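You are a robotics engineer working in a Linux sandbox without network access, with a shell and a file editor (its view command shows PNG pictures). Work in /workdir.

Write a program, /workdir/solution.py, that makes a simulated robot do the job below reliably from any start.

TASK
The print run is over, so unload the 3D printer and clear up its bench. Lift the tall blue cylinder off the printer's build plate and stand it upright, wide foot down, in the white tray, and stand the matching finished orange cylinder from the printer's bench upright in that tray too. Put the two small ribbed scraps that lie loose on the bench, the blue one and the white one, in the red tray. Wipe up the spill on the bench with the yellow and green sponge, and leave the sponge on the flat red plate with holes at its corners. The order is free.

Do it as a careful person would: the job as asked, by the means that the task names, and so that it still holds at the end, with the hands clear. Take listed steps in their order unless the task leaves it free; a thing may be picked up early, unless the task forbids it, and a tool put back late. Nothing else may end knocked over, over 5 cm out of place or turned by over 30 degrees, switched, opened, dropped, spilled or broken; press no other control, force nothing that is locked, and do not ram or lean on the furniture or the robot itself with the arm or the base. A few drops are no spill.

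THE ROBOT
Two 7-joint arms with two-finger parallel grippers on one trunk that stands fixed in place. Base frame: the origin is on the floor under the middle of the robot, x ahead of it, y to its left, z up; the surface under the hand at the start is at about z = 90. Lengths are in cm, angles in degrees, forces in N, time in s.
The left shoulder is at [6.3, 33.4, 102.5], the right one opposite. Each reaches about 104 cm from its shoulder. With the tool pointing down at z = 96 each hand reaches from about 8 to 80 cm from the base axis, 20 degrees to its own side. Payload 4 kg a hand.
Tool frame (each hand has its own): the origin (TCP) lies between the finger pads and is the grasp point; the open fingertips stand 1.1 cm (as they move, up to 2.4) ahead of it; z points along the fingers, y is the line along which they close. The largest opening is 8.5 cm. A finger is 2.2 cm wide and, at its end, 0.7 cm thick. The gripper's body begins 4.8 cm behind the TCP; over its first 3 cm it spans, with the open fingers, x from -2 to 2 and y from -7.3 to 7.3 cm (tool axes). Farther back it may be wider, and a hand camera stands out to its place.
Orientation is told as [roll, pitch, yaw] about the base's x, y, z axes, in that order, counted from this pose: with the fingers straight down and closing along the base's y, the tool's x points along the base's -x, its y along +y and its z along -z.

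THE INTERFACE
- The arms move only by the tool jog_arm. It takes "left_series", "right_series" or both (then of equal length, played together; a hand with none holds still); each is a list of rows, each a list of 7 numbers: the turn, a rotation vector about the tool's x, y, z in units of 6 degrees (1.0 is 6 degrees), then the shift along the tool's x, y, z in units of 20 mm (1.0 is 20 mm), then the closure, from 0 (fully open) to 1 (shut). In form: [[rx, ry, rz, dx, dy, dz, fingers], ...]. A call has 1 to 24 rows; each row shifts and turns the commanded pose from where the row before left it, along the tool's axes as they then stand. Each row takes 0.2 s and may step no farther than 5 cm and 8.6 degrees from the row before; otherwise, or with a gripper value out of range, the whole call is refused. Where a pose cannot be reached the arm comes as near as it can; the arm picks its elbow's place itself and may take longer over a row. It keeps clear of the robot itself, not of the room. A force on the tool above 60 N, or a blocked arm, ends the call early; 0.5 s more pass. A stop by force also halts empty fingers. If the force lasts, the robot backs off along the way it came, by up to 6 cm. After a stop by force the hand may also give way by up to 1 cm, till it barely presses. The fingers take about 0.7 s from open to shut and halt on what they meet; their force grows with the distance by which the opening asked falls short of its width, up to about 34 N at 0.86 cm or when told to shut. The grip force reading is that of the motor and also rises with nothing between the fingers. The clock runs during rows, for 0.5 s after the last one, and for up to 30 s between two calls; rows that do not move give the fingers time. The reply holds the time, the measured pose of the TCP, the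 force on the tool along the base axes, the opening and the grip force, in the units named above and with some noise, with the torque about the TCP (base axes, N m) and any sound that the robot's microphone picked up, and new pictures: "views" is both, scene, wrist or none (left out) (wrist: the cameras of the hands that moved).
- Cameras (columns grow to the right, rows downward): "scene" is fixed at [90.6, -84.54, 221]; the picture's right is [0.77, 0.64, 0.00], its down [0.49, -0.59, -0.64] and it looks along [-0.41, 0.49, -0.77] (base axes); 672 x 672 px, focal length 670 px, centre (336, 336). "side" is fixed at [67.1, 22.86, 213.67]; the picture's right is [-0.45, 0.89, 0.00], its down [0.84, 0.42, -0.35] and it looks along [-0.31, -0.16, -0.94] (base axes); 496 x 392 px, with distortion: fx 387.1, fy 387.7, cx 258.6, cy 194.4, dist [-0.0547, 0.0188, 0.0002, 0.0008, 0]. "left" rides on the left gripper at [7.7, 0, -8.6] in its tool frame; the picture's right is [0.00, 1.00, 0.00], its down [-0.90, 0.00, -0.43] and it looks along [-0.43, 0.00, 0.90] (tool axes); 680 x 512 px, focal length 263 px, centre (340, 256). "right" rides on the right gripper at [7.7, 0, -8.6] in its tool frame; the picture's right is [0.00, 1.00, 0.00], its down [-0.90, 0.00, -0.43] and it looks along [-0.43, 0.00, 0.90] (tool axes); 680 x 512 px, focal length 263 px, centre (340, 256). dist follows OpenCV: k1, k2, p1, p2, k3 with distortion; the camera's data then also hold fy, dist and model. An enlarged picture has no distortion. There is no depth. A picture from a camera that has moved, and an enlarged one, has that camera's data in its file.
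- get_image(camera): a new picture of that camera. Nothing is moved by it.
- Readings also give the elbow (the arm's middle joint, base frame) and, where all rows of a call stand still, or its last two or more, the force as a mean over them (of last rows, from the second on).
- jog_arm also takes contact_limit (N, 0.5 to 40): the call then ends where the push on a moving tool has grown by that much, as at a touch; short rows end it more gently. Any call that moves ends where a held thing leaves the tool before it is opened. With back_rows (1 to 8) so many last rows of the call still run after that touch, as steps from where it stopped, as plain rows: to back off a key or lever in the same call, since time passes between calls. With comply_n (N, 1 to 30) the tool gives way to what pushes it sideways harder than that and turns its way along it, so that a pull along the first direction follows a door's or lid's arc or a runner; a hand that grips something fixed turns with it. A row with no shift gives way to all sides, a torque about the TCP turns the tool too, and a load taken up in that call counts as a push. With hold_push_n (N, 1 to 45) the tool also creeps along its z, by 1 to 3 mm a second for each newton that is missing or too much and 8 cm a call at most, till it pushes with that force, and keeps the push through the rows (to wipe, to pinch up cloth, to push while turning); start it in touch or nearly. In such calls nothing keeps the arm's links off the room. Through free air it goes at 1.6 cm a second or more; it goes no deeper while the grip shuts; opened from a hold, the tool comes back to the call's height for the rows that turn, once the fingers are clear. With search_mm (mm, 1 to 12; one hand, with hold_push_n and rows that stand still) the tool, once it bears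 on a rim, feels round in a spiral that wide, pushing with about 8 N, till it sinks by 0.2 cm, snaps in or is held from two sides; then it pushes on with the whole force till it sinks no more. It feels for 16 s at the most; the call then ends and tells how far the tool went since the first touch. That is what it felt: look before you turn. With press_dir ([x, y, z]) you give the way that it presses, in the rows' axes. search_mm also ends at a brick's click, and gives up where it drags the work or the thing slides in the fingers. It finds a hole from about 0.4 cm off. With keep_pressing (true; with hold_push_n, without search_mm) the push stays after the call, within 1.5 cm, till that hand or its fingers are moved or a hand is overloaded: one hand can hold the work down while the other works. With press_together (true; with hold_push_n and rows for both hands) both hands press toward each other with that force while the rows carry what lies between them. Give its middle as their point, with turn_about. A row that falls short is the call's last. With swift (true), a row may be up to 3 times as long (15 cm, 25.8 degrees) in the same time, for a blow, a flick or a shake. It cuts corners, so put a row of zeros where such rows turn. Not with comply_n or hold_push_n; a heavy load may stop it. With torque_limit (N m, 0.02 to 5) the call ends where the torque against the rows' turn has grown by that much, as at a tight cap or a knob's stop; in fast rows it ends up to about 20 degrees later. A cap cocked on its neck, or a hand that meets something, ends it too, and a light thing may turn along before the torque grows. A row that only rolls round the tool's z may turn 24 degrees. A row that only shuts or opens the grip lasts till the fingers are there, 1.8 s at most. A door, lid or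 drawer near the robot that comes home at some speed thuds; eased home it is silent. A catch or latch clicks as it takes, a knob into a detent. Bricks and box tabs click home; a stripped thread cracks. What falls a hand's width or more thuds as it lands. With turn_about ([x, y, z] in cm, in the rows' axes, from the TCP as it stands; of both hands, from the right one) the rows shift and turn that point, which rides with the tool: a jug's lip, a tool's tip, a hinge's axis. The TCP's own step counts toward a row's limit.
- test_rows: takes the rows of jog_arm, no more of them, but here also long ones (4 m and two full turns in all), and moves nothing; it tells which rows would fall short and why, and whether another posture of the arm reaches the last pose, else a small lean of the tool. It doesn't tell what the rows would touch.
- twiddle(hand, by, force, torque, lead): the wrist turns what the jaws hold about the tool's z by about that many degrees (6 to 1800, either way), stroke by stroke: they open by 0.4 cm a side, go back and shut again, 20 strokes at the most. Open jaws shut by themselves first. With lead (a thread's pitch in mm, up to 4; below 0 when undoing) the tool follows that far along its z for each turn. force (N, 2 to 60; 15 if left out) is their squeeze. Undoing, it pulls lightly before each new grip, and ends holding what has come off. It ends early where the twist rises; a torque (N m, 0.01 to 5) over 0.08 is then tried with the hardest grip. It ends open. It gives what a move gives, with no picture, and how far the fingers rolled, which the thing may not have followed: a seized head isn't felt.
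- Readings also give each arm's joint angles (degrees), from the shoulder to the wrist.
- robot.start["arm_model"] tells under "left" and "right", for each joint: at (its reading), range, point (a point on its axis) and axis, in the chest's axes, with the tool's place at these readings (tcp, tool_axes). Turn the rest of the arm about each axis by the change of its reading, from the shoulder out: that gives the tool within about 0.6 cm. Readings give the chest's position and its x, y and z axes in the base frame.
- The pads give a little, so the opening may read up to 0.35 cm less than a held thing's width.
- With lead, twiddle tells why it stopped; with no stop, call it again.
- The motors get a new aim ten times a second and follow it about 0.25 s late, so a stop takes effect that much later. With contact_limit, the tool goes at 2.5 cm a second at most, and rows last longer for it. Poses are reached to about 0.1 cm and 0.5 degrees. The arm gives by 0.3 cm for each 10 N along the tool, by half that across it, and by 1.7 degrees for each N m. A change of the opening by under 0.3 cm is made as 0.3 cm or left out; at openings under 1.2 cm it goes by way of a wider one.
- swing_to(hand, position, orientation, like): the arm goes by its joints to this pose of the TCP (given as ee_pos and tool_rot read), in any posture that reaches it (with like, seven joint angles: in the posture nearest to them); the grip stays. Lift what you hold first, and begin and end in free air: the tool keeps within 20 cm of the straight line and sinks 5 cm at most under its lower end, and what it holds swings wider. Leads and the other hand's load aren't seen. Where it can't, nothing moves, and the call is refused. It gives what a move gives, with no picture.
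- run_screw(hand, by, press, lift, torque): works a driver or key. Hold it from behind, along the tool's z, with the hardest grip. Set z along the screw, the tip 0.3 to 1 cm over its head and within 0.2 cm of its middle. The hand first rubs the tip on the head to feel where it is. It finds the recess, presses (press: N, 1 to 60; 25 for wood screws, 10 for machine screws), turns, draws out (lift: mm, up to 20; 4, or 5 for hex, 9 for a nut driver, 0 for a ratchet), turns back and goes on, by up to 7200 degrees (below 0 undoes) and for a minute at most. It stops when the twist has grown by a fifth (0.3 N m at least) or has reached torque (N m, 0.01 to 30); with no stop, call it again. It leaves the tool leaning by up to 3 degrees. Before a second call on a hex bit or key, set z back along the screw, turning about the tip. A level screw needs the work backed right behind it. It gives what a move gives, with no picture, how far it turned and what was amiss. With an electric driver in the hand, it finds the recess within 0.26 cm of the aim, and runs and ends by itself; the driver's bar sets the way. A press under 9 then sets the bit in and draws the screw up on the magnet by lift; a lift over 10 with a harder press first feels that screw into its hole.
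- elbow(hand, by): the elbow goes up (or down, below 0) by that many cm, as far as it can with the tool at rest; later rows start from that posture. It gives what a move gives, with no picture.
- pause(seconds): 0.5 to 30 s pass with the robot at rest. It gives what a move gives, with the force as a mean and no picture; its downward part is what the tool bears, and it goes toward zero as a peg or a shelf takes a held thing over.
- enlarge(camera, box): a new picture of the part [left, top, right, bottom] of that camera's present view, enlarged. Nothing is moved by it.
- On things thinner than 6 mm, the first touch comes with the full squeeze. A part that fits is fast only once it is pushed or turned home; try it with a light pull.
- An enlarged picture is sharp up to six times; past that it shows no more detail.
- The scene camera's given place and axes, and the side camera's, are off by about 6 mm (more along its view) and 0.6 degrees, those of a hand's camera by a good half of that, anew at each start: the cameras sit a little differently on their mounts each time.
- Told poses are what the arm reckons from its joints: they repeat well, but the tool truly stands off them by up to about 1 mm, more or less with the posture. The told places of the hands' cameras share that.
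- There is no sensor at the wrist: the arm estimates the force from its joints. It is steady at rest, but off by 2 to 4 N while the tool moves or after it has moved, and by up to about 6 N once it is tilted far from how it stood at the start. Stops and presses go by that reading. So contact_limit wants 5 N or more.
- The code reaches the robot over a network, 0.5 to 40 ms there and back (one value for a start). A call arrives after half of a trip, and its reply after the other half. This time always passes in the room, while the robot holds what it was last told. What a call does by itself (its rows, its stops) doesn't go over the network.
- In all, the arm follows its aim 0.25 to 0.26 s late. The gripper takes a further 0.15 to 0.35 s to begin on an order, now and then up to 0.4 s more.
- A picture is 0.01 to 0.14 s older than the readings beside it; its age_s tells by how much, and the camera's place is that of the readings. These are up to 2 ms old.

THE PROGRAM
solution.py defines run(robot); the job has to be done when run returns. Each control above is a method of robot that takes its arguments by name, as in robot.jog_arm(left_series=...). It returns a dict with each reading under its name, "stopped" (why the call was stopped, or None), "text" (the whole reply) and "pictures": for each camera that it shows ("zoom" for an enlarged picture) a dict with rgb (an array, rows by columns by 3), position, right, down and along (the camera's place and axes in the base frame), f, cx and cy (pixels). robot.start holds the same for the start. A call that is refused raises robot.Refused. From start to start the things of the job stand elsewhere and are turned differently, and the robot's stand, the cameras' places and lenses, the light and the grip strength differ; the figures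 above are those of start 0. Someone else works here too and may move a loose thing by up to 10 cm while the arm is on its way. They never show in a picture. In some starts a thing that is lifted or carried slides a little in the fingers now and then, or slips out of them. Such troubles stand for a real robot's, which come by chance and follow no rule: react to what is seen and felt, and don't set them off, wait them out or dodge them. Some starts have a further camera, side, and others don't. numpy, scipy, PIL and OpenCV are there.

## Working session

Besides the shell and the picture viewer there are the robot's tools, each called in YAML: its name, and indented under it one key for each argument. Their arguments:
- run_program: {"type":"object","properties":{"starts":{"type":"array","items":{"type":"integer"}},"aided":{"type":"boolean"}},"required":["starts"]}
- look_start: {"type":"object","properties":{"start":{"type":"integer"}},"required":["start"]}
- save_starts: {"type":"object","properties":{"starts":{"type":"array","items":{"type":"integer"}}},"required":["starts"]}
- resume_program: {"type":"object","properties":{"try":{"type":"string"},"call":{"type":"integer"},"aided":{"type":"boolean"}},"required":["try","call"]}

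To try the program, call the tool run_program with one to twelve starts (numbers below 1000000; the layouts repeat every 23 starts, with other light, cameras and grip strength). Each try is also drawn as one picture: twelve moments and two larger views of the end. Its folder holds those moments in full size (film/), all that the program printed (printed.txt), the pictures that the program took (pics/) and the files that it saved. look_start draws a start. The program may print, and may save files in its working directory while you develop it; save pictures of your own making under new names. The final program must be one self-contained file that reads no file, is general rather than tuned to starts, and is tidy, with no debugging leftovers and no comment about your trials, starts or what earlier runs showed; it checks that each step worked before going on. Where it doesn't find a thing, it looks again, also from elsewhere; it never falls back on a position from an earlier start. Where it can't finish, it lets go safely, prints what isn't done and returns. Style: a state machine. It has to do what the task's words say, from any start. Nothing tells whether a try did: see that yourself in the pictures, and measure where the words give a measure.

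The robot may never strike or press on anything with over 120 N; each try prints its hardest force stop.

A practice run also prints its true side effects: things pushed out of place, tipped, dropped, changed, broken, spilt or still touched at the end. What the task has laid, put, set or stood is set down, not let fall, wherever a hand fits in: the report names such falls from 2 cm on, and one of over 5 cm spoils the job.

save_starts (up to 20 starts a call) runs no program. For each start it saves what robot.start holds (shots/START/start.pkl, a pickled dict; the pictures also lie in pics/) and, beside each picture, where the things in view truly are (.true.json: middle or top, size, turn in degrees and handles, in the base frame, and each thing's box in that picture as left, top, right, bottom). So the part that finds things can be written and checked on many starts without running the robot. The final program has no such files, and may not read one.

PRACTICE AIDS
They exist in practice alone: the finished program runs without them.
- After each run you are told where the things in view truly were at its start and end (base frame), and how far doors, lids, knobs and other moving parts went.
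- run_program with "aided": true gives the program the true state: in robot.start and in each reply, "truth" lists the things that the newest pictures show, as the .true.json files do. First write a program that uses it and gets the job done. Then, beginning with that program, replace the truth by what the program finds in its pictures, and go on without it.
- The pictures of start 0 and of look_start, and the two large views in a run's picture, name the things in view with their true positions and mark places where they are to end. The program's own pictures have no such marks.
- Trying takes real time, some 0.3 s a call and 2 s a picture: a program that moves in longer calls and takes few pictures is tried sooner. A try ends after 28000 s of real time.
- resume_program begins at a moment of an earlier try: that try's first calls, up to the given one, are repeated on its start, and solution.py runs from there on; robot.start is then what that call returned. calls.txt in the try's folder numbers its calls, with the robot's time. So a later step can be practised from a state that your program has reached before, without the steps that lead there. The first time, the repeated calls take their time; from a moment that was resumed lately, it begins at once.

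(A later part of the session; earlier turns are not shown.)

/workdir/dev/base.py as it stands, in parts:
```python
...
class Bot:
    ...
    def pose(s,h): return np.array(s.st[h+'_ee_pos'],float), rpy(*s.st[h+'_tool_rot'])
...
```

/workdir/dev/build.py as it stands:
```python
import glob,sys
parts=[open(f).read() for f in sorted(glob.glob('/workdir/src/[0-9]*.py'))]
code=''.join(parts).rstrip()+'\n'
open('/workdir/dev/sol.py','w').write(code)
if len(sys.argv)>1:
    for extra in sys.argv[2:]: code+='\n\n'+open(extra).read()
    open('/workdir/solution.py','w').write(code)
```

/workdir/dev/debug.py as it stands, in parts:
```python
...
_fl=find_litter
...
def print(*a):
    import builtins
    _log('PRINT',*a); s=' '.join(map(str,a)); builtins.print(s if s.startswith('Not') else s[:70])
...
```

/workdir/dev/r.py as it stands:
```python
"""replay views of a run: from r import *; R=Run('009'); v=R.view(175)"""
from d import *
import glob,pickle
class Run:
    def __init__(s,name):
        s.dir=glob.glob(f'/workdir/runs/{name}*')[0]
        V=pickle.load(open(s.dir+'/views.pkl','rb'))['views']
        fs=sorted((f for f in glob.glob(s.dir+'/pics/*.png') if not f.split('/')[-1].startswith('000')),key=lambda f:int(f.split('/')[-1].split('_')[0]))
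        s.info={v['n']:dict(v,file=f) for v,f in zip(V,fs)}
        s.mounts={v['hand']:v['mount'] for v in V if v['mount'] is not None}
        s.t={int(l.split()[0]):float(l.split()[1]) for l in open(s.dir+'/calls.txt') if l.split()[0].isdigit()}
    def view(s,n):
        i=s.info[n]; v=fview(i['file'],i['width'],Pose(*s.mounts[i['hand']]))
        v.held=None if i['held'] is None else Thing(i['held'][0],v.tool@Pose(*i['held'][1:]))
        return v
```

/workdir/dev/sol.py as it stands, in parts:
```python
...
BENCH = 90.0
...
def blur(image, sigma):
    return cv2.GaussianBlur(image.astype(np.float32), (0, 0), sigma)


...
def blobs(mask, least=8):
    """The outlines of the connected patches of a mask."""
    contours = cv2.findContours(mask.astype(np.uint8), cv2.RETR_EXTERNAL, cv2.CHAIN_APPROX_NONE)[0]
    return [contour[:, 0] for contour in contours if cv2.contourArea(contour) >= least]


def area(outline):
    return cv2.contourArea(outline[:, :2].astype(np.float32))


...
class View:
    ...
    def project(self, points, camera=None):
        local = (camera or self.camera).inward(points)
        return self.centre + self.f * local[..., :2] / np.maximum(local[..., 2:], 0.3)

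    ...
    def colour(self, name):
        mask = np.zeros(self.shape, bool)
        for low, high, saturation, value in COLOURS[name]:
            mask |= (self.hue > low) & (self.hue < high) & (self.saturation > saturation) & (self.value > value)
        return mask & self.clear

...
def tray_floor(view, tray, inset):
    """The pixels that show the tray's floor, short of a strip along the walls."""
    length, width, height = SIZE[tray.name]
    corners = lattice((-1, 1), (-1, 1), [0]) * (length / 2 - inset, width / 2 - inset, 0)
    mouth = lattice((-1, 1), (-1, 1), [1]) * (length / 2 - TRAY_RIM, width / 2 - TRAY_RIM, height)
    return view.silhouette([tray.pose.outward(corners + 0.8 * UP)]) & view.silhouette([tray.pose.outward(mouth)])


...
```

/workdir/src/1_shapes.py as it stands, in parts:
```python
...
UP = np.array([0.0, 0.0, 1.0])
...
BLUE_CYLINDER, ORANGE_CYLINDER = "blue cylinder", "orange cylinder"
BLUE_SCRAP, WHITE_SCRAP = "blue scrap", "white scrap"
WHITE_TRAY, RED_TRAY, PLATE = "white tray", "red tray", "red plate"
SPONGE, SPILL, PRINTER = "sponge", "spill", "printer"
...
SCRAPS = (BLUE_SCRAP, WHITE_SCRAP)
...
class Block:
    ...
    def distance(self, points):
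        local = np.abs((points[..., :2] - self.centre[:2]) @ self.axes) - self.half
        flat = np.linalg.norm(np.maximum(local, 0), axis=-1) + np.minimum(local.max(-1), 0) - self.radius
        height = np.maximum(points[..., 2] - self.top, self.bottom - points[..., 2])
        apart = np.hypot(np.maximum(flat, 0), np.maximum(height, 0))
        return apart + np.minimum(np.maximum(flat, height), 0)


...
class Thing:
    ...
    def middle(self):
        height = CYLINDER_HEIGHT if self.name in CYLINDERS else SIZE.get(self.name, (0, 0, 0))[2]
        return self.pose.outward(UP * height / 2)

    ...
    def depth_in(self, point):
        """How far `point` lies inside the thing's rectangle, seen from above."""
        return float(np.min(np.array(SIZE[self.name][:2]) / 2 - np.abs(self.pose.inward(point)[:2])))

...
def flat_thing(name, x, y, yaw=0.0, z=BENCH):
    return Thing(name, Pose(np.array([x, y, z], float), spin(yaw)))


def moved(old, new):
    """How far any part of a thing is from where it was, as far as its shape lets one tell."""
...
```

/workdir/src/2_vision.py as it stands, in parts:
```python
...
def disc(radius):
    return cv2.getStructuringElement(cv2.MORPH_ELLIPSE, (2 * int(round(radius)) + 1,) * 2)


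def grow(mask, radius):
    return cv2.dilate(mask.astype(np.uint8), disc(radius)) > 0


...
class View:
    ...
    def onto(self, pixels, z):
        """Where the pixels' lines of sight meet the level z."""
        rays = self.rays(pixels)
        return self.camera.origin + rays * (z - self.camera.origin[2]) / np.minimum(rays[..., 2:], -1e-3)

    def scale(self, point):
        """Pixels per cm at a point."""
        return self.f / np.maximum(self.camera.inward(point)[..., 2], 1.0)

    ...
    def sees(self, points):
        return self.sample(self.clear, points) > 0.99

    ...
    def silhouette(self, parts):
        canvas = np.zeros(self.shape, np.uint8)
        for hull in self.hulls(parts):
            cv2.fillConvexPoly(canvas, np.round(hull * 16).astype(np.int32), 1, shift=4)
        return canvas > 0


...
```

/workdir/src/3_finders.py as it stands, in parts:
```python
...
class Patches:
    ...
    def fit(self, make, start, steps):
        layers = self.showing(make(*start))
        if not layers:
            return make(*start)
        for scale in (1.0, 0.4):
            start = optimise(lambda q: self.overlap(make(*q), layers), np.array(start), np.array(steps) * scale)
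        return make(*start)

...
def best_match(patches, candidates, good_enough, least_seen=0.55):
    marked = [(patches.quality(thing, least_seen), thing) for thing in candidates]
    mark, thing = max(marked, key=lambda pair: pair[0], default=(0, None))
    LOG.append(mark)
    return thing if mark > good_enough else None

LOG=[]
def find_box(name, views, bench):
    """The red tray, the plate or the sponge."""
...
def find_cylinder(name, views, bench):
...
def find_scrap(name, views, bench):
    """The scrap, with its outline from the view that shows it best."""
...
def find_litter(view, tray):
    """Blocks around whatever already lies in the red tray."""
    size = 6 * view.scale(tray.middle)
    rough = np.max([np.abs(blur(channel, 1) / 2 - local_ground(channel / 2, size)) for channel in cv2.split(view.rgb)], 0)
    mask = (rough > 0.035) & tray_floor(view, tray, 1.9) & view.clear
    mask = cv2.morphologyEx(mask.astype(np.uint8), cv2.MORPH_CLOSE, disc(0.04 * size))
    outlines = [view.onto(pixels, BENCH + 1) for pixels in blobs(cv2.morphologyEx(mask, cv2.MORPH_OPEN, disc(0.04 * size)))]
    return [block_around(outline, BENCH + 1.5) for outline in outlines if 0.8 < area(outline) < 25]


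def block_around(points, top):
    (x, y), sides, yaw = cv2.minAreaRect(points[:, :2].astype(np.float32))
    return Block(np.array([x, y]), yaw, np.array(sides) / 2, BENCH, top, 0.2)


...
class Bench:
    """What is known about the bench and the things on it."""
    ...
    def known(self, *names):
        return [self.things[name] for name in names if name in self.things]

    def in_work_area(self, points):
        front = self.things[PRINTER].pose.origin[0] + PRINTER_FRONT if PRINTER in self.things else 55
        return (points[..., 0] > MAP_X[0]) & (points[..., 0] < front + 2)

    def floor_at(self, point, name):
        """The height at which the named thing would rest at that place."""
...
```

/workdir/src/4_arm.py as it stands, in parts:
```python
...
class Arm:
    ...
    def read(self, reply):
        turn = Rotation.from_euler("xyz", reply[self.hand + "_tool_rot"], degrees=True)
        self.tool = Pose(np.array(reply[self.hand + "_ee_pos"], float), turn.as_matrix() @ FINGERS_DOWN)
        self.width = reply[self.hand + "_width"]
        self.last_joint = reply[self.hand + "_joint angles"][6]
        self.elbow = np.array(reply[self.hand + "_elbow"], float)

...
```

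```bash
cd /workdir && cat > dev/e.py <<'E'
def sub(f,a,b,n=1):
    f={'1':'src/1_shapes.py','2':'src/2_vision.py','3':'src/3_finders.py','4':'src/4_arm.py','5':'src/5_plans.py','6':'src/6_job.py','d':'dev/debug.py'}[f]
    f='/workdir/'+f
    s=open(f).read(); assert s.count(a)>=1,(f,a); assert n!=1 or s.count(a)==1,('multiple',f,a); open(f,'w').write(s.replace(a,b))
E
cat > /tmp/p.py <<'E'
import sys; sys.path.insert(0,'/workdir/dev')
from e import sub
sub('3','''                pixels = np.argwhere(inside > 0.5 * inside.max())
                points = view.onto(pixels[:, ::-1], z)
                radii = inside[tuple(pixels.T)] / view.scale(points)
''','''                pixels = np.argwhere(inside > 0.5 * inside.max())
                points = view.onto(pixels[:, ::-1], z)
                scales = view.scale(points)
                radii = inside[tuple(pixels.T)] / scales * (scales > 0.7 * scales.max())
''')
sub('3','''    for last in bench.known(name):
        refitted = patches.fit(lambda x, y, turn: flat_thing(name, x, y, 10 * turn, last.pose.origin[2]),
                               (*last.pose.origin[:2], last.yaw / 10), (0.6, 0.6, 0.4))
        if moved(last, refitted) < 2 and best_match(patches, [refitted], 0.8, least_seen=0.35):
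            return refitted
''','''    for last in bench.known(name, *((SPONGE,) if name == PLATE else ())):
        floor = bench.floor_at(last.middle, name)
        refitted = patches.fit(lambda x, y, turn: flat_thing(name, x, y, 10 * turn, floor),
                               (*last.pose.origin[:2], last.yaw / 10), (0.6, 0.6, 0.4))
        if moved(last, refitted) < 3 and best_match(patches, [refitted], 0.8, least_seen=0.2 if name == PLATE else 0.35):
            return refitted
''')
sub('3','''        return [layer for layer, silhouette in zip(self.layers, silhouettes)
                if (silhouette & layer[1]).sum() > 0.25 * max(silhouette.sum(), 60)]''','''        return [layer for layer, silhouette in zip(self.layers, silhouettes)
                if (silhouette & layer[1]).sum() > max(0.1 * silhouette.sum(), 0.3 * (silhouette & layer[2]).sum(), 15)]''')
sub('3','''def find_litter(view, tray):
    """Blocks around whatever already lies in the red tray."""''','''def find_litter(view, tray, apart_from):
    """Blocks around whatever lies in the red tray, apart from the given scraps."""''')
sub('3','''    mask = cv2.morphologyEx(mask.astype(np.uint8), cv2.MORPH_CLOSE, disc(0.04 * size))
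''','''    mask &= ~grow(view.silhouette([scrap.outline for scrap in apart_from]), 0.05 * size)
    mask = cv2.morphologyEx(mask.astype(np.uint8), cv2.MORPH_CLOSE, disc(0.04 * size))
''')
sub('3','''        return blocks + [block for block in self.clutter + self.litter
                         if all(block.distance(point + 0.5 * UP) > 0 for point in own)]''','''        clutter = [block for block in self.clutter if all(block.distance(point + 0.5 * UP) > 0 for point in own)]
        return blocks + clutter + self.litter''')
sub('3','''            if old.name not in but and view.sees(old.middle[None])[0] and view.scale(old.middle) > 5:''','''            in_sight = view.sees(old.middle[None])[0] and view.scale(old.middle) > 5
            if old.name not in but and in_sight and self.in_work_area(old.middle):''')
sub('6','''            if name == RED_TRAY:
                self.bench.litter = find_litter(view, new)
''','''            for tray in self.bench.known(RED_TRAY):
                if name in (RED_TRAY, *SCRAPS) and tray.depth_in(new.middle) > 0:
                    self.bench.litter = find_litter(view, tray, [new] if name in SCRAPS else [])
''')
sub('5',"cost = abs(pitch) / 40 + min(askew","cost = abs(pitch) / 15 + min(askew")
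sub('d',"def find_litter(view,tray):\n    r=_fl(view,tray)","def find_litter(view,tray,a):\n    r=_fl(view,tray,a)")
E
python3 /tmp/p.py && cat > dev/t2.py <<'E'
from r import *
R=Run('010_start4')
b=Bench(); b.things[PRINTER]=flat_thing(PRINTER,88.2,12.6,0,0)
print(find_cylinder(BLUE_CYLINDER,[R.view(158)],b).pose.origin,LOG); LOG.clear()
b.things[PLATE]=flat_thing(PLATE,39.7,51.7,73); b.things[SPONGE]=flat_thing(SPONGE,39.87,51.72,73,91.8)
for n in (149,499,502,505):
    t=find_box(PLATE,[R.view(n)],b); print(t and (t.pose.origin,t.yaw),LOG); LOG.clear()
b.things[RED_TRAY]=flat_thing(RED_TRAY,53.1,15,95)
for n in (82,95):
    v=R.view(n); s=find_scrap(BLUE_SCRAP,[v],b); print([(x.centre.round(1),x.half.round(1)) for x in find_litter(v,b.things[RED_TRAY],[s])])
E
python3 dev/t2.py; python3 dev/t1.py 2>&1 | tail -25 | cut -c1-200
```

```text
[88.59 12.57 99.3 ] [0.9265911753221397]
(array([39.68, 51.66, 90.  ]), 73.6060563843164) [0.8638277959756668]
None [0.7536429872495446, 0.7458314556106355, 0.6964044943820225]
None [0.7419825072886297, 0.7542687453600594, 0]
None [0.7502040816326531, 0.7471544715447155, 0]
[(array([50.8, 19. ]), array([2.8, 0.9])), (array([56.5, 19.7]), array([1.9, 1.1])), (array([49.3, 14.1]), array([1.4, 1.5])), (array([54.1, 14.7]), array([1.6, 1.3]))]
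[(array([49.4, 14.2]), array([1.3, 1.4])), (array([51.6, 18.6]), array([1.3, 3.2])), (array([54.2, 14.8]), array([1.5, 1.4])), (array([56.3, 19.6]), array([1.4, 1.7]))]
12  w2.2@34,14:7.7
14 |orange cylinder -- w2.4@44,32:6.3
17 |orange cylinder --
18 |white scrap --
19 |orange cylinder --|blue scrap --|white scrap  17.0 11.2  39 w1.8@54,-85:2.6
22 |red plate --|white scrap --
23 |orange cylinder -- spill [22.49  9.3  90.  ]
26 |white scrap   1.4 -0.3  64 w1.8@59,-43:2.7
28  w2.2@39,18:3.0
29 |orange cylinder --
31 |orange cylinder --|white scrap  -1.4 -0.2  -9
36  w1.9@59,-42:2.9
37 |orange cylinder --
39  w2.1@41,20:2.9
40 |orange cylinder --
41 |white scrap  -1.6  0.2  77 spill [22.77 15.25 90.  ]
42 |red tray  -1.7 -0.6  -2|orange cylinder --|blue scrap --|white scrap --
red tray 43 [-0.16  0.04  0.09] [0.32 0.31 0.63]
sponge 43 [-0.18 -0.    0.09] [0.26 0.4  0.71]
red plate 42 [-0.08  0.07 -0.09] [0.27 0.34 0.96]
white tray 43 [-0.06  0.04  0.16] [0.22 0.17 0.45]
blue scrap 41 [-0.21 -0.04  2.37] [ 0.25  0.38 16.51]
white scrap 40 [-0.14  0.05  1.54] [ 3.35 12.29 27.39]
orange cylinder 31 [-0.13 -0.09  0.  ] [0.4  0.28 0.  ]
30.665828466415405
```

```bash
cd /workdir && cat > dev/t2.py <<'E'
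from r import *
out=[]
for run,ns,tray in (('010_start4',(26,79,82,95),flat_thing(RED_TRAY,53.1,15,95)),('010_start1',(24,52,76),flat_thing(RED_TRAY,45,7.1,90))):
  R=Run(run)
  for n in ns:
    n=min(R.info,key=lambda k:abs(k-n))
    v=R.view(n); s=float(v.scale(tray.pose.origin))
    ribs=blur(np.abs(blur(v.grey,0.6)-blur(v.grey,0.15*s)),0.2*s)/blur(v.grey,1.5*s)
    fl=tray_floor(v,tray,1.5)
    c=v.project(tray.pose.origin).astype(int); h=int(8*s)
    def crop(im): 
        im=cv2.copyMakeBorder(im,200,200,200,200,0); return cv2.resize(im[c[1]-h+200:c[1]+h+200,c[0]-h+200:c[0]+h+200],(190,190))
    a=crop(cv2.imread(R.info[n]['file'])); b=crop(cv2.applyColorMap(np.clip(ribs*fl*255/0.1,0,255).astype('uint8'),cv2.COLORMAP_JET))
    m=((ribs>0.03)|v.colour('orange')|v.colour('blue'))&fl
    out.append(np.vstack([a,b,crop(cv2.cvtColor(m.astype('uint8')*255,cv2.COLOR_GRAY2BGR))]))
cv2.imwrite('/tmp/a.png',np.hstack(out))
E
python3 dev/t2.py
```

```text
(no output)
```

View /tmp/a.png

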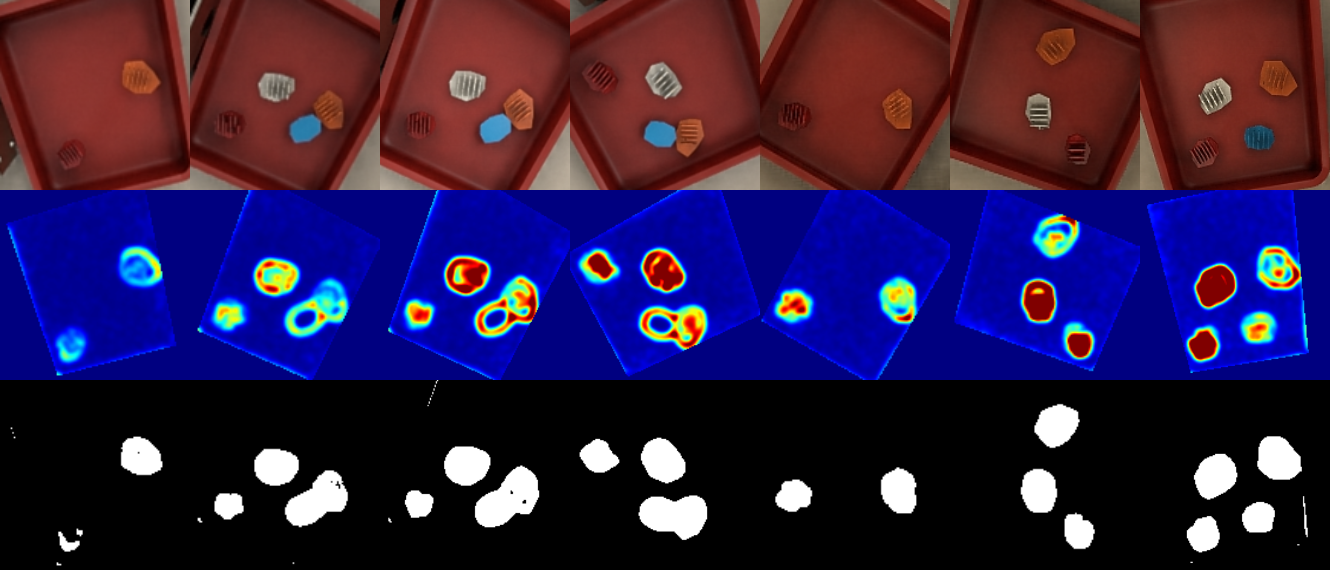

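```bash
cd /workdir && cat > /tmp/p.py <<'E'
import sys; sys.path.insert(0,'/workdir/dev')
from e import sub
s=open('/workdir/src/3_finders.py').read()
a=s.index('    size = 6 * view.scale(tray.middle)'); b=s.index('def block_around')
s=s[:a]+'''    scale = float(view.scale(tray.middle))
    ribs = blur(np.abs(blur(view.grey, 0.6) - blur(view.grey, 0.15 * scale)), 0.2 * scale)
    mask = cv2.morphologyEx((ribs > 0.019 * blur(view.grey, 1.5 * scale)).astype(np.uint8), cv2.MORPH_CLOSE, disc(0.3 * scale))
    mask = (cv2.erode(mask, disc(0.25 * scale)) > 0) & tray_floor(view, tray, 1.6) & view.clear
    mask &= ~grow(view.silhouette([scrap.outline for scrap in apart_from]), 0.35 * scale)
    mask = cv2.morphologyEx(mask.astype(np.uint8), cv2.MORPH_OPEN, disc(0.25 * scale))
    outlines = [view.onto(pixels, BENCH + 1) for pixels in blobs(mask)]
    return [block_around(outline, BENCH + 1.5) for outline in outlines if 0.8 < area(outline) < 30]


'''+s[b:]
open('/workdir/src/3_finders.py','w').write(s)
sub('3',"best_match(patches, [refitted], 0.8, least_seen=0.2 if name == PLATE else 0.35)","best_match(patches, [refitted], *{PLATE: (0.68, 0.2)}.get(name, (0.8, 0.35)))")
E
python3 /tmp/p.py && cat > dev/t2.py <<'E'
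from r import *
R=Run('010_start4')
b=Bench(); b.things[PRINTER]=flat_thing(PRINTER,88.2,12.6,0,0)
b.things[RED_TRAY]=flat_thing(RED_TRAY,53.1,15,95)
for n in (26,82,95):
    v=R.view(n); s=find_scrap(BLUE_SCRAP,[v],b); print([(x.centre.round(1),x.half.round(1)) for x in find_litter(v,b.things[RED_TRAY],[s])])
E
python3 dev/t2.py; python3 dev/build.py x dev/debug.py
```

```text
[(array([56.1, 19.4]), array([1.1, 0.9])), (array([49.2, 13.9]), array([1.3, 1.5]))]
[(array([56.2, 19.4]), array([0.9, 0.9])), (array([49.2, 14. ]), array([1.2, 1.7])), (array([54.1, 14.8]), array([1.6, 1.2]))]
[(array([49.2, 14.1]), array([1.1, 1.7])), (array([56.2, 19.5]), array([1.2, 1. ])), (array([54.1, 14.9]), array([1.6, 1.3]))]
```

run_program:
  starts: [0,2,3,5,6,7]

```text
start 0: the program ran to its end; ended at 381 s after 204 calls; force stops 0; side effects: none; picture: runs/011_start0/film.png
truly, at the start (base frame, cm): blue cylinder middle [78.3, 2.7, 106.1], turned -92.0 degrees; finished parts tray top [25.1, -17.7, 90.3], turned 103.0 degrees; printed cylinder middle [20.2, -58.3, 96.8], turned 55.0 degrees; support scrap middle [46.0, -19.8, 90.5], turned 108.0 degrees; scrap tray middle [42.4, 14.5, 91.7], turned -9.0 degrees; support scrap middle [33.9, -52.3, 90.5], turned 146.0 degrees; sponge middle [23.3, 24.7, 91.6]; printed base plate middle [35.1, 44.5, 90.9], turned -138.0 degrees; cable chain middle [60.5, 8.7, 122.9], slid to 0.0 (shut 0.0, open 5.2); printer print button middle [56.9, -22.1, 105.2], slid to -0.0 (shut 0.0, open 0.2); support scrap middle [42.5, 18.4, 90.9], turned 55.0 degrees; support scrap middle [45.9, 10.5, 90.9], turned 101.0 degrees; printer heat button middle [56.9, -25.3, 105.2], slid to -0.0 (shut 0.0, open 0.2);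 printer purge button middle [56.9, -28.5, 105.2], slid to -0.0 (shut 0.0, open 0.2); printer home button middle [56.9, -22.1, 102.4], slid to -0.0 (shut 0.0, open 0.2); printer bed out button middle [56.9, -25.3, 102.4], slid to -0.0 (shut 0.0, open 0.2)
truly, at the end (base frame, cm): blue cylinder middle [23.7, -16.0, 97.2], turned -94.0 degrees; finished parts tray top [25.1, -17.7, 90.3], turned 103.0 degrees; printed cylinder middle [20.2, -58.3, 96.8], turned 55.0 degrees; support scrap middle [38.7, 13.9, 90.9], turned 0.0 degrees; scrap tray middle [42.4, 14.5, 91.7], turned -9.0 degrees; support scrap middle [42.1, 13.2, 90.9], turned -90.0 degrees; sponge middle [35.0, 44.2, 93.4]; printed base plate middle [35.1, 44.5, 90.9], turned -138.0 degrees; sanding block middle [50.5, 59.0, 91.5], turned -32.0 degrees
truly, parts that move: cable chain slides from 0 (shut) to 52 (open) mm: 0 at the start, 0 to 0 on the way, 0 at the end; printer print button slides from 0 (shut) to 2 (open) mm: -0 at the start, -0 to -0 on the way, -0 at the end; printer heat button slides from 0 (shut) to 2 (open) mm: -0 at the start, -0 to -0 on the way, -0 at the end; printer purge button slides from 0 (shut) to 2 (open) mm: -0 at the start, -0 to -0 on the way, -0 at the end; printer home button slides from 0 (shut) to 2 (open) mm: -0 at the start, -0 to -0 on the way, -0 at the end; printer bed out button slides from 0 (shut) to 2 (open) mm: -0 at the start, -0 to -0 on the way, -0 at the end; printer gantry slides from 0 (shut) to 162 (open) mm: 0 at the start, 0 to 0 on the way, 0 at the end; print head slides from 0 (shut) to 100 (open) mm: 0 at the start, 0 to 0 on the way, 0 at the end
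carry (white scrap): stopped in row 9 (right hand): the held thing lef
check (blue cylinder): the left hand cannot get out of the way
find (blue cylinder): the left hand cannot get out of the way
find (blue cylinder): the left hand cannot get out of the way
find (orange cylinder): the left hand cannot get out of the way
find (orange cylinder): the left hand cannot get out of the way
find (orange cylinder): the left hand cannot get out of the way
find (blue cylinder): the left hand cannot get out of the way
find (blue cylinder): the left hand cannot get out of the way
find (blue cylinder): the left hand cannot get out of the way
find (orange cylinder): the left hand cannot get out of the way
find (orange cylinder): the left hand cannot get out of the way
find (orange cylinder): the left hand cannot get out of the way
find (blue cylinder): the left hand cannot get out of the way
find (blue cylinder): the left hand cannot get out of the way
find (blue cylinder): the left hand cannot get out of the way
find (orange cylinder): the left hand cannot get out of the way
find (orange cylinder): the left hand cannot get out of the way
find (orange cylinder): the left hand cannot get out of the way
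Not done: the blue cylinder is not in the white tray; the orange cylinder is not in the white tray.

start 2: the program ran to its end; ended at 575 s after 329 calls; force stops 0; side effects: none; picture: runs/011_start2/film.png
truly, at the start (base frame, cm): blue cylinder middle [83.3, 7.7, 106.1], turned -92.0 degrees; finished parts tray top [31.8, -21.3, 90.3], turned 178.0 degrees; printed cylinder middle [32.2, -51.9, 96.8], turned -179.0 degrees; support scrap middle [59.5, -3.9, 90.5], turned -30.0 degrees; scrap tray middle [42.7, 9.4, 91.7], turned -1.0 degrees; support scrap middle [24.4, -40.3, 90.5], turned 162.0 degrees; sponge middle [28.3, 39.2, 91.6]; printed base plate middle [42.2, 40.8, 90.9], turned 2.0 degrees; support scrap middle [42.2, 13.3, 90.9], turned 63.0 degrees; cable chain middle [65.5, 13.7, 122.9], slid to 0.0 (shut 0.0, open 5.2); support scrap middle [46.8, 6.0, 90.9], turned 109.0 degrees; finished parts tray middle [31.8, -21.3, 91.5], turned 178.0 degrees; printer print button middle [61.9, -17.1, 105.2], slid to -0.0 (shut 0.0, open 0.2); printer heat button middle [61.9, -20.3, 105.2], slid to -0.0 (shut 0.0, open 0.2); printer purge button middle [61.9, -23.5, 105.2], slid to -0.0 (shut 0.0, open 0.2); printer home button middle [61.9, -17.1, 102.4], slid to -0.0 (shut 0.0, open 0.2)
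truly, at the end (base frame, cm): blue cylinder middle [83.3, 7.7, 106.1], turned -92.0 degrees; finished parts tray top [31.8, -21.3, 90.3], turned 178.0 degrees; printed cylinder middle [37.0, -20.9, 97.2], turned -129.0 degrees; support scrap middle [46.6, 10.4, 90.9], turned -39.0 degrees; scrap tray middle [42.7, 9.4, 91.7], turned -1.0 degrees; support scrap middle [42.4, 8.4, 90.9], turned 100.0 degrees; sponge middle [41.9, 40.7, 93.4]; printed base plate middle [42.2, 40.8, 90.9], turned 2.0 degrees
truly, parts that move: cable chain slides from 0 (shut) to 52 (open) mm: 0 at the start, 0 to 0 on the way, 0 at the end; printer print button slides from 0 (shut) to 2 (open) mm: -0 at the start, -0 to -0 on the way, -0 at the end; printer heat button slides from 0 (shut) to 2 (open) mm: -0 at the start, -0 to -0 on the way, -0 at the end; printer purge button slides from 0 (shut) to 2 (open) mm: -0 at the start, -0 to -0 on the way, -0 at the end; printer home button slides from 0 (shut) to 2 (open) mm: -0 at the start, -0 to -0 on the way, -0 at the end; printer gantry slides from 0 (shut) to 162 (open) mm: 0 at the start, 0 to 0 on the way, 0 at the end; print head slides from 0 (shut) to 100 (open) mm: 0 at the start, 0 to 0 on the way, 0 at the end; printer unload button slides from 0 (shut) to 2 (open) mm: -0 at the start, -0 to -0 on the way, -0 at the end
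grip (blue cylinder): it has been moved
grip (blue cylinder): it has been moved
grip (blue cylinder): it has been moved
grip (blue cylinder): it has been moved
grip (blue cylinder): it has been moved
grip (blue cylinder): it has been moved
grip (blue cylinder): it has been moved
grip (blue cylinder): it has been moved
grip (blue cylinder): it has been moved
Not done: the blue cylinder is not in the white tray.

start 3: the program ran to its end; ended at 611 s after 347 calls; force stops 0; side effects: none; picture: runs/011_start3/film.png
truly, at the start (base frame, cm): blue cylinder middle [83.3, 7.7, 106.1], turned -92.0 degrees; finished parts tray top [29.7, -14.8, 90.3], turned 74.0 degrees; printed cylinder middle [24.2, -46.2, 96.8], turned -143.0 degrees; support scrap middle [57.9, 16.1, 90.5], turned -19.0 degrees; scrap tray middle [47.3, 14.9, 91.7], turned 86.0 degrees; support scrap middle [42.8, -46.8, 90.5], turned 64.0 degrees; sponge middle [30.9, 39.3, 91.6]; printed base plate middle [44.0, 31.0, 90.9], turned -90.0 degrees; finished parts tray middle [29.7, -14.8, 91.5], turned 74.0 degrees; printer print button middle [61.9, -17.1, 105.2], slid to -0.0 (shut 0.0, open 0.2); support scrap middle [43.4, 14.6, 90.9], turned 150.0 degrees; printer heat button middle [61.9, -20.3, 105.2], slid to -0.0 (shut 0.0, open 0.2); printer home button middle [61.9, -17.1, 102.4], slid to -0.0 (shut 0.0, open 0.2); printer purge button middle [61.9, -23.5, 105.2], slid to -0.0 (shut 0.0, open 0.2); cable chain middle [65.5, 13.7, 122.9], slid to 0.0 (shut 0.0, open 5.2); printer bed out button middle [61.9, -20.3, 102.4], slid to -0.0 (shut 0.0, open 0.2)
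truly, at the end (base frame, cm): blue cylinder middle [83.3, 7.7, 106.1], turned -92.0 degrees; finished parts tray top [29.7, -14.8, 90.3], turned 74.0 degrees; printed cylinder middle [31.4, -9.9, 97.2], turned -63.0 degrees; support scrap middle [46.2, 17.3, 90.9], turned 105.0 degrees; scrap tray middle [47.3, 14.9, 91.7], turned 86.0 degrees; support scrap middle [48.4, 12.3, 90.9], turned 0.0 degrees; sponge middle [44.3, 31.2, 93.4]; printed base plate middle [44.0, 31.0, 90.9], turned -90.0 degrees
truly, parts that move: printer print button slides from 0 (shut) to 2 (open) mm: -0 at the start, -0 to -0 on the way, -0 at the end; printer heat button slides from 0 (shut) to 2 (open) mm: -0 at the start, -0 to -0 on the way, -0 at the end; printer home button slides from 0 (shut) to 2 (open) mm: -0 at the start, -0 to -0 on the way, -0 at the end; printer purge button slides from 0 (shut) to 2 (open) mm: -0 at the start, -0 to -0 on the way, -0 at the end; cable chain slides from 0 (shut) to 52 (open) mm: 0 at the start, 0 to 0 on the way, 0 at the end; printer bed out button slides from 0 (shut) to 2 (open) mm: -0 at the start, -0 to -0 on the way, -0 at the end; printer gantry slides from 0 (shut) to 162 (open) mm: 0 at the start, 0 to 0 on the way, 0 at the end; print head slides from 0 (shut) to 100 (open) mm: 0 at the start, 0 to 0 on the way, 0 at the end
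grip (blue cylinder): it is no longer there
grip (blue cylinder): it is no longer there
grip (blue cylinder): it is no longer there
grip (blue cylinder): it is no longer there
grip (blue cylinder): it is no longer there
grip (blue cylinder): it is no longer there
grip (blue cylinder): it is no longer there
grip (blue cylinder): it is no longer there
grip (blue cylinder): it is no longer there
Not done: the blue cylinder is not in the white tray.

start 5: the program ran to its end; ended at 569 s after 329 calls; force stops 0; side effects: none; picture: runs/011_start5/film.png
truly, at the start (base frame, cm): blue cylinder middle [83.3, 7.7, 106.1], turned -92.0 degrees; finished parts tray top [35.8, -13.4, 90.3], turned -161.0 degrees; printed cylinder middle [44.3, -48.0, 96.8], turned -13.0 degrees; support scrap middle [33.4, 1.0, 90.5], turned 159.0 degrees; scrap tray middle [45.3, 9.8, 91.7], turned 76.0 degrees; support scrap middle [34.6, -28.5, 90.5], turned 101.0 degrees; sponge middle [30.2, 43.1, 91.6]; printed base plate middle [37.7, 26.7, 90.9], turned 77.0 degrees; finished parts tray middle [35.8, -13.4, 91.5], turned -161.0 degrees; support scrap middle [41.4, 10.2, 90.9], turned 140.0 degrees; cable chain middle [65.5, 13.7, 122.9], slid to 0.0 (shut 0.0, open 5.2); printer print button middle [61.9, -17.1, 105.2], slid to -0.0 (shut 0.0, open 0.2); printer heat button middle [61.9, -20.3, 105.2], slid to -0.0 (shut 0.0, open 0.2); printer home button middle [61.9, -17.1, 102.4], slid to -0.0 (shut 0.0, open 0.2); printer purge button middle [61.9, -23.5, 105.2], slid to -0.0 (shut 0.0, open 0.2); support scrap middle [49.5, 13.0, 90.9], turned -174.0 degrees
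truly, at the end (base frame, cm): blue cylinder middle [83.3, 7.7, 106.1], turned -92.0 degrees; finished parts tray top [35.8, -13.4, 90.3], turned -161.0 degrees; printed cylinder middle [40.7, -11.3, 97.2], turned 27.0 degrees; support scrap middle [45.0, 13.0, 90.9], turned -100.0 degrees; scrap tray middle [45.3, 9.8, 91.7], turned 76.0 degrees; support scrap middle [46.2, 9.5, 90.9], turned -160.0 degrees; sponge middle [37.9, 26.5, 93.4]; printed base plate middle [37.7, 26.7, 90.9], turned 77.0 degrees
truly, parts that move: cable chain slides from 0 (shut) to 52 (open) mm: 0 at the start, 0 to 0 on the way, 0 at the end; printer print button slides from 0 (shut) to 2 (open) mm: -0 at the start, -0 to -0 on the way, -0 at the end; printer heat button slides from 0 (shut) to 2 (open) mm: -0 at the start, -0 to -0 on the way, -0 at the end; printer home button slides from 0 (shut) to 2 (open) mm: -0 at the start, -0 to -0 on the way, -0 at the end; printer purge button slides from 0 (shut) to 2 (open) mm: -0 at the start, -0 to -0 on the way, -0 at the end; printer gantry slides from 0 (shut) to 162 (open) mm: 0 at the start, 0 to 0 on the way, 0 at the end; print head slides from 0 (shut) to 100 (open) mm: 0 at the start, 0 to 0 on the way, 0 at the end; printer bed out button slides from 0 (shut) to 2 (open) mm: -0 at the start, -0 to -0 on the way, -0 at the end
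grip (blue cylinder): it is no longer there
grip (blue cylinder): it is no longer there
grip (blue cylinder): it is no longer there
grip (blue cylinder): it is no longer there
grip (blue cylinder): it is no longer there
grip (blue cylinder): it is no longer there
grip (blue cylinder): it is no longer there
grip (blue cylinder): it is no longer there
grip (blue cylinder): it is no longer there
Not done: the blue cylinder is not in the white tray.

start 6: the program ran to its end; ended at 443 s after 281 calls; force stops 0; side effects: none; picture: runs/011_start6/film.png
truly, at the start (base frame, cm): blue cylinder middle [83.3, 12.7, 106.1], turned -92.0 degrees; finished parts tray top [33.3, -6.9, 90.3], turned -2.0 degrees; printed cylinder middle [24.6, -48.8, 96.8], turned -63.0 degrees; support scrap middle [49.7, 0.3, 90.5], turned -5.0 degrees; scrap tray middle [45.3, 21.9, 91.7], turned -153.0 degrees; support scrap middle [32.4, -51.7, 90.5], turned -107.0 degrees; sponge middle [23.0, 41.1, 91.6]; printed base plate middle [41.1, 47.7, 90.9], turned 114.0 degrees; finished parts tray middle [33.3, -6.9, 91.5], turned -2.0 degrees; printer heat button middle [61.9, -15.3, 105.2], slid to -0.0 (shut 0.0, open 0.2); printer print button middle [61.9, -12.1, 105.2], slid to -0.0 (shut 0.0, open 0.2); printer purge button middle [61.9, -18.5, 105.2], slid to -0.0 (shut 0.0, open 0.2); printer bed out button middle [61.9, -15.3, 102.4], slid to -0.0 (shut 0.0, open 0.2); printer home button middle [61.9, -12.1, 102.4], slid to -0.0 (shut 0.0, open 0.2); printer stop button middle [61.9, -18.5, 102.4], slid to -0.0 (shut 0.0, open 0.2); printer load button middle [61.9, -15.3, 99.7], slid to -0.0 (shut 0.0, open 0.2)
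truly, at the end (base frame, cm): blue cylinder middle [27.2, -8.4, 97.2], turned -82.0 degrees; finished parts tray top [33.3, -6.9, 90.3], turned -2.0 degrees; printed cylinder middle [38.7, -7.4, 97.2], turned 12.0 degrees; support scrap middle [48.9, 22.2, 90.9], turned -161.0 degrees; scrap tray middle [45.3, 21.9, 91.7], turned -153.0 degrees; support scrap middle [44.5, 22.9, 90.9], turned 14.0 degrees; sponge middle [41.1, 48.1, 93.4]; printed base plate middle [41.1, 47.7, 90.9], turned 114.0 degrees
truly, parts that move: printer heat button slides from 0 (shut) to 2 (open) mm: -0 at the start, -0 to -0 on the way, -0 at the end; printer print button slides from 0 (shut) to 2 (open) mm: -0 at the start, -0 to -0 on the way, -0 at the end; printer purge button slides from 0 (shut) to 2 (open) mm: -0 at the start, -0 to -0 on the way, -0 at the end; printer bed out button slides from 0 (shut) to 2 (open) mm: -0 at the start, -0 to -0 on the way, -0 at the end; printer home button slides from 0 (shut) to 2 (open) mm: -0 at the start, -0 to -0 on the way, -0 at the end; printer stop button slides from 0 (shut) to 2 (open) mm: -0 at the start, -0 to -0 on the way, -0 at the end; printer load button slides from 0 (shut) to 2 (open) mm: -0 at the start, -0 to -0 on the way, -0 at the end; cable chain slides from 0 (shut) to 52 (open) mm: 0 at the start, 0 to 0 on the way, 0 at the end
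carry (white scrap): stopped in row 16 (right hand): the held thing le
grip (blue cylinder): it has been moved
grip (blue cylinder): it has been moved
The job is done.

start 7: the program ran to its end; ended at 562 s after 334 calls; force stops 0; side effects: none; picture: runs/011_start7/film.png
truly, at the start (base frame, cm): blue cylinder middle [83.3, 7.7, 106.1], turned -92.0 degrees; finished parts tray top [34.6, -17.2, 90.3], turned -157.0 degrees; printed cylinder middle [26.0, -41.5, 96.8], turned -30.0 degrees; support scrap middle [42.2, 1.2, 90.5], turned -144.0 degrees; scrap tray middle [45.6, 14.8, 91.7], turned -12.0 degrees; support scrap middle [48.3, -37.2, 90.5], turned -35.0 degrees; sponge middle [23.5, 42.3, 91.6]; printed base plate middle [36.4, 39.0, 90.9], turned -24.0 degrees; finished parts tray middle [34.6, -17.2, 91.5], turned -157.0 degrees; printer print button middle [61.9, -17.1, 105.2], slid to -0.0 (shut 0.0, open 0.2); printer heat button middle [61.9, -20.3, 105.2], slid to -0.0 (shut 0.0, open 0.2); printer home button middle [61.9, -17.1, 102.4], slid to -0.0 (shut 0.0, open 0.2); support scrap middle [45.9, 18.7, 90.9], turned 52.0 degrees; printer purge button middle [61.9, -23.5, 105.2], slid to -0.0 (shut 0.0, open 0.2); printer bed out button middle [61.9, -20.3, 102.4], slid to -0.0 (shut 0.0, open 0.2); printer unload button middle [61.9, -17.1, 99.7], slid to -0.0 (shut 0.0, open 0.2)
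truly, at the end (base frame, cm): blue cylinder middle [83.3, 7.7, 106.1], turned -92.0 degrees; finished parts tray top [34.6, -17.2, 90.3], turned -157.0 degrees; printed cylinder middle [39.5, -14.9, 97.2], turned 9.0 degrees; support scrap middle [48.6, 14.2, 90.9], turned -20.0 degrees; scrap tray middle [45.6, 14.8, 91.7], turned -12.0 degrees; support scrap middle [45.0, 14.2, 90.9], turned 60.0 degrees; sponge middle [36.6, 39.5, 93.4]; printed base plate middle [36.4, 39.0, 90.9], turned -24.0 degrees
truly, parts that move: printer print button slides from 0 (shut) to 2 (open) mm: -0 at the start, -0 to -0 on the way, -0 at the end; printer heat button slides from 0 (shut) to 2 (open) mm: -0 at the start, -0 to -0 on the way, -0 at the end; printer home button slides from 0 (shut) to 2 (open) mm: -0 at the start, -0 to -0 on the way, -0 at the end; printer purge button slides from 0 (shut) to 2 (open) mm: -0 at the start, -0 to -0 on the way, -0 at the end; printer bed out button slides from 0 (shut) to 2 (open) mm: -0 at the start, -0 to -0 on the way, -0 at the end; printer unload button slides from 0 (shut) to 2 (open) mm: -0 at the start, -0 to -0 on the way, -0 at the end; cable chain slides from 0 (shut) to 52 (open) mm: 0 at the start, 0 to 0 on the way, 0 at the end; printer gantry slides from 0 (shut) to 162 (open) mm: 0 at the start, 0 to 0 on the way, 0 at the end
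grip (blue cylinder): it is no longer there
grip (blue cylinder): it is no longer there
grip (blue cylinder): it is no longer there
grip (blue cylinder): it is no longer there
grip (blue cylinder): it is no longer there
grip (blue cylinder): it is no longer there
grip (blue cylinder): it is no longer there
grip (blue cylinder): it is no longer there
grip (blue cylinder): it is no longer there
Not done: the blue cylinder is not in the white tray.
```

```bash
cd /workdir && for s in 0 2 3 6; do echo "--- $s"; awk '/== FIND blue cyl/{p=1;n++} n>1{exit} p{print}' runs/011_start$s/log.txt | cut -c1-170 | grep -v "^== CHOOSE\|PRINT\|find white tray" | head -42; done
```

```text
--- 0
== FIND blue cylinder call 157 cpu 10
 look 162_right [ 27. -18. 122. 305.  -0.  -0.] w 2.64
 look 165_right [ 46.   3. 119. 287.  70.  -0.] w 2.64
  find blue cylinder [79.13  2.85 99.3 ] yaw 0 | [(0.91)]
== REACH blue cylinder call 165 cpu 10
  fingers 7.0 7.0
  grasp left [ 78.83   2.85 109.8   36.31  86.     0.  ] open 7.0 room 1.38 0.1s
== GRIP blue cylinder call 173 cpu 11
 look 174_left [ 52.   3. 110.  65.  86.   0.] w 7.0
  find blue cylinder [79.17  2.83 99.3 ] yaw 0 | [(0.95)]
 look 176_left [ 73.   3. 110.  41.  86.  -0.] w 7.0
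  find blue cylinder [78.41  2.74 99.3 ] yaw 0 | [(0.94)]
  feel left 0.08 [ 78.1    2.66 109.81]
  fingers 0 3.04
== CARRY blue cylinder call 182 cpu 11
  route left [ 22. -12. 106. 109.  86.   0.] None 2.1s
  route left [ 22. -13. 106. 116.  85.  15.] None 2.4s
  route left [ 22. -12. 106. 109.  86.   0.] None 2.1s
  route left [ 22. -12. 106. 117.  85.  15.] None 2.3s
  test: left hand would fall short: row 13 (row 13: the arm would meet the robot's body; short by 2.3 cm and 4.0 degrees; another posture of the arm reaches the last pose
  route left [ 22. -14. 106. 108.  86.   0.] None 2.2s
  test: left hand would fall short: row 13 (row 13: the arm would meet the robot's body; short by 1.7 cm and 2.0 degrees; another posture of the arm reaches the last pose
  route left [ 22. -14. 106. 116.  85.  15.] None 2.6s
  route left [ 22. -12. 106. 124.  81.  30.] None 2.4s
  place (array([ 22.71, -15.87, 100.83, 106.63,  86.1 ,   0.29]), np.float64(1.86)) 17.0s
 look 188_left [ 23. -16. 106. 107.  86.   1.] w 3.04
  in hand (array([0.02, 0.  , 0.02]), array([ 0., -0.,  0.])) [0.97 0.97]
== SET_DOWN blue cylinder call 188 cpu 28
  feel left 0.09 [ 22.65 -15.91 102.02]
  stop row 13 (left hand): the force on the tool changed by as much as  [ 22.75 -15.9  100.96] w 3.04
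  feel left 0.89 [ 22.75 -15.9  100.96]
  fingers 6.0 6.0
== CHECK blue cylinder call 192 cpu 28
  route left [ 23.  58. 124. 106.   0.   0.] None 2.5s
  route left [ 32.  54. 124. 106.   0.   0.] None 2.7s
!! SETBACK the left hand cannot get out of the way
== RECOVER blue cylinder call 192 cpu 33
--- 2
== FIND blue cylinder call 125 cpu 12
 look 130_right [ 30. -23. 122. 196.  -0.  -0.] w 3.38
 look 134_right [ 53.   8. 124. 295.  62.   0.] w 3.38
  find blue cylinder [82.89  7.76 99.3 ] yaw 0 | [(0.92)]
== REACH blue cylinder call 134 cpu 13
  fingers 7.0 7.07
  grasp left [ 82.59   7.76 109.8   29.48  86.     0.  ] open 7.0 room 1.38 0.1s
== GRIP blue cylinder call 142 cpu 13
 look 143_left [ 56.   8. 110.  53.  86.  -0.] w 7.07
  find blue cylinder [84.81  7.66 99.3 ] yaw 0 | [(0.94)]
!! SETBACK it has been moved
== RECOVER blue cylinder call 143 cpu 13
--- 3
== FIND blue cylinder call 133 cpu 12
 look 138_right [ 32. -16. 122. 306.   0.   0.] w 2.65
 look 141_right [ 52.   7. 119. 293.  70.  -0.] w 2.65
  find blue cylinder [83.51  7.76 99.3 ] yaw 0 | [(0.92)]
== REACH blue cylinder call 141 cpu 13
  fingers 7.0 7.07
  grasp left [ 83.21   7.76 109.8   29.16  86.     0.  ] open 7.0 room 1.38 0.1s
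== GRIP blue cylinder call 148 cpu 13
 look 149_left [ 57.   8. 110.  53.  86.   0.] w 7.07
  find blue cylinder None | [0]
!! SETBACK it is no longer there
== RECOVER blue cylinder call 149 cpu 13
--- 6
== FIND blue cylinder call 173 cpu 11
 look 176_left [ 38.   2. 120.  94.  -7. -13.] w 7.68
 look 179_left [ 53.  12. 124.  46.  62.  -0.] w 7.68
  find blue cylinder [83.51 12.94 99.3 ] yaw 0 | [(0.94)]
== REACH blue cylinder call 179 cpu 12
  fingers 7.0 7.09
  grasp left [ 83.21  12.94 109.8   23.73  86.     0.  ] open 7.0 room 1.38 0.0s
== GRIP blue cylinder call 182 cpu 12
 look 183_left [ 57.  13. 110.  47.  86.   0.] w 7.05
  find blue cylinder [84.93 12.85 99.3 ] yaw 0 | [(0.93)]
!! SETBACK it has been moved
== RECOVER blue cylinder call 183 cpu 12
```

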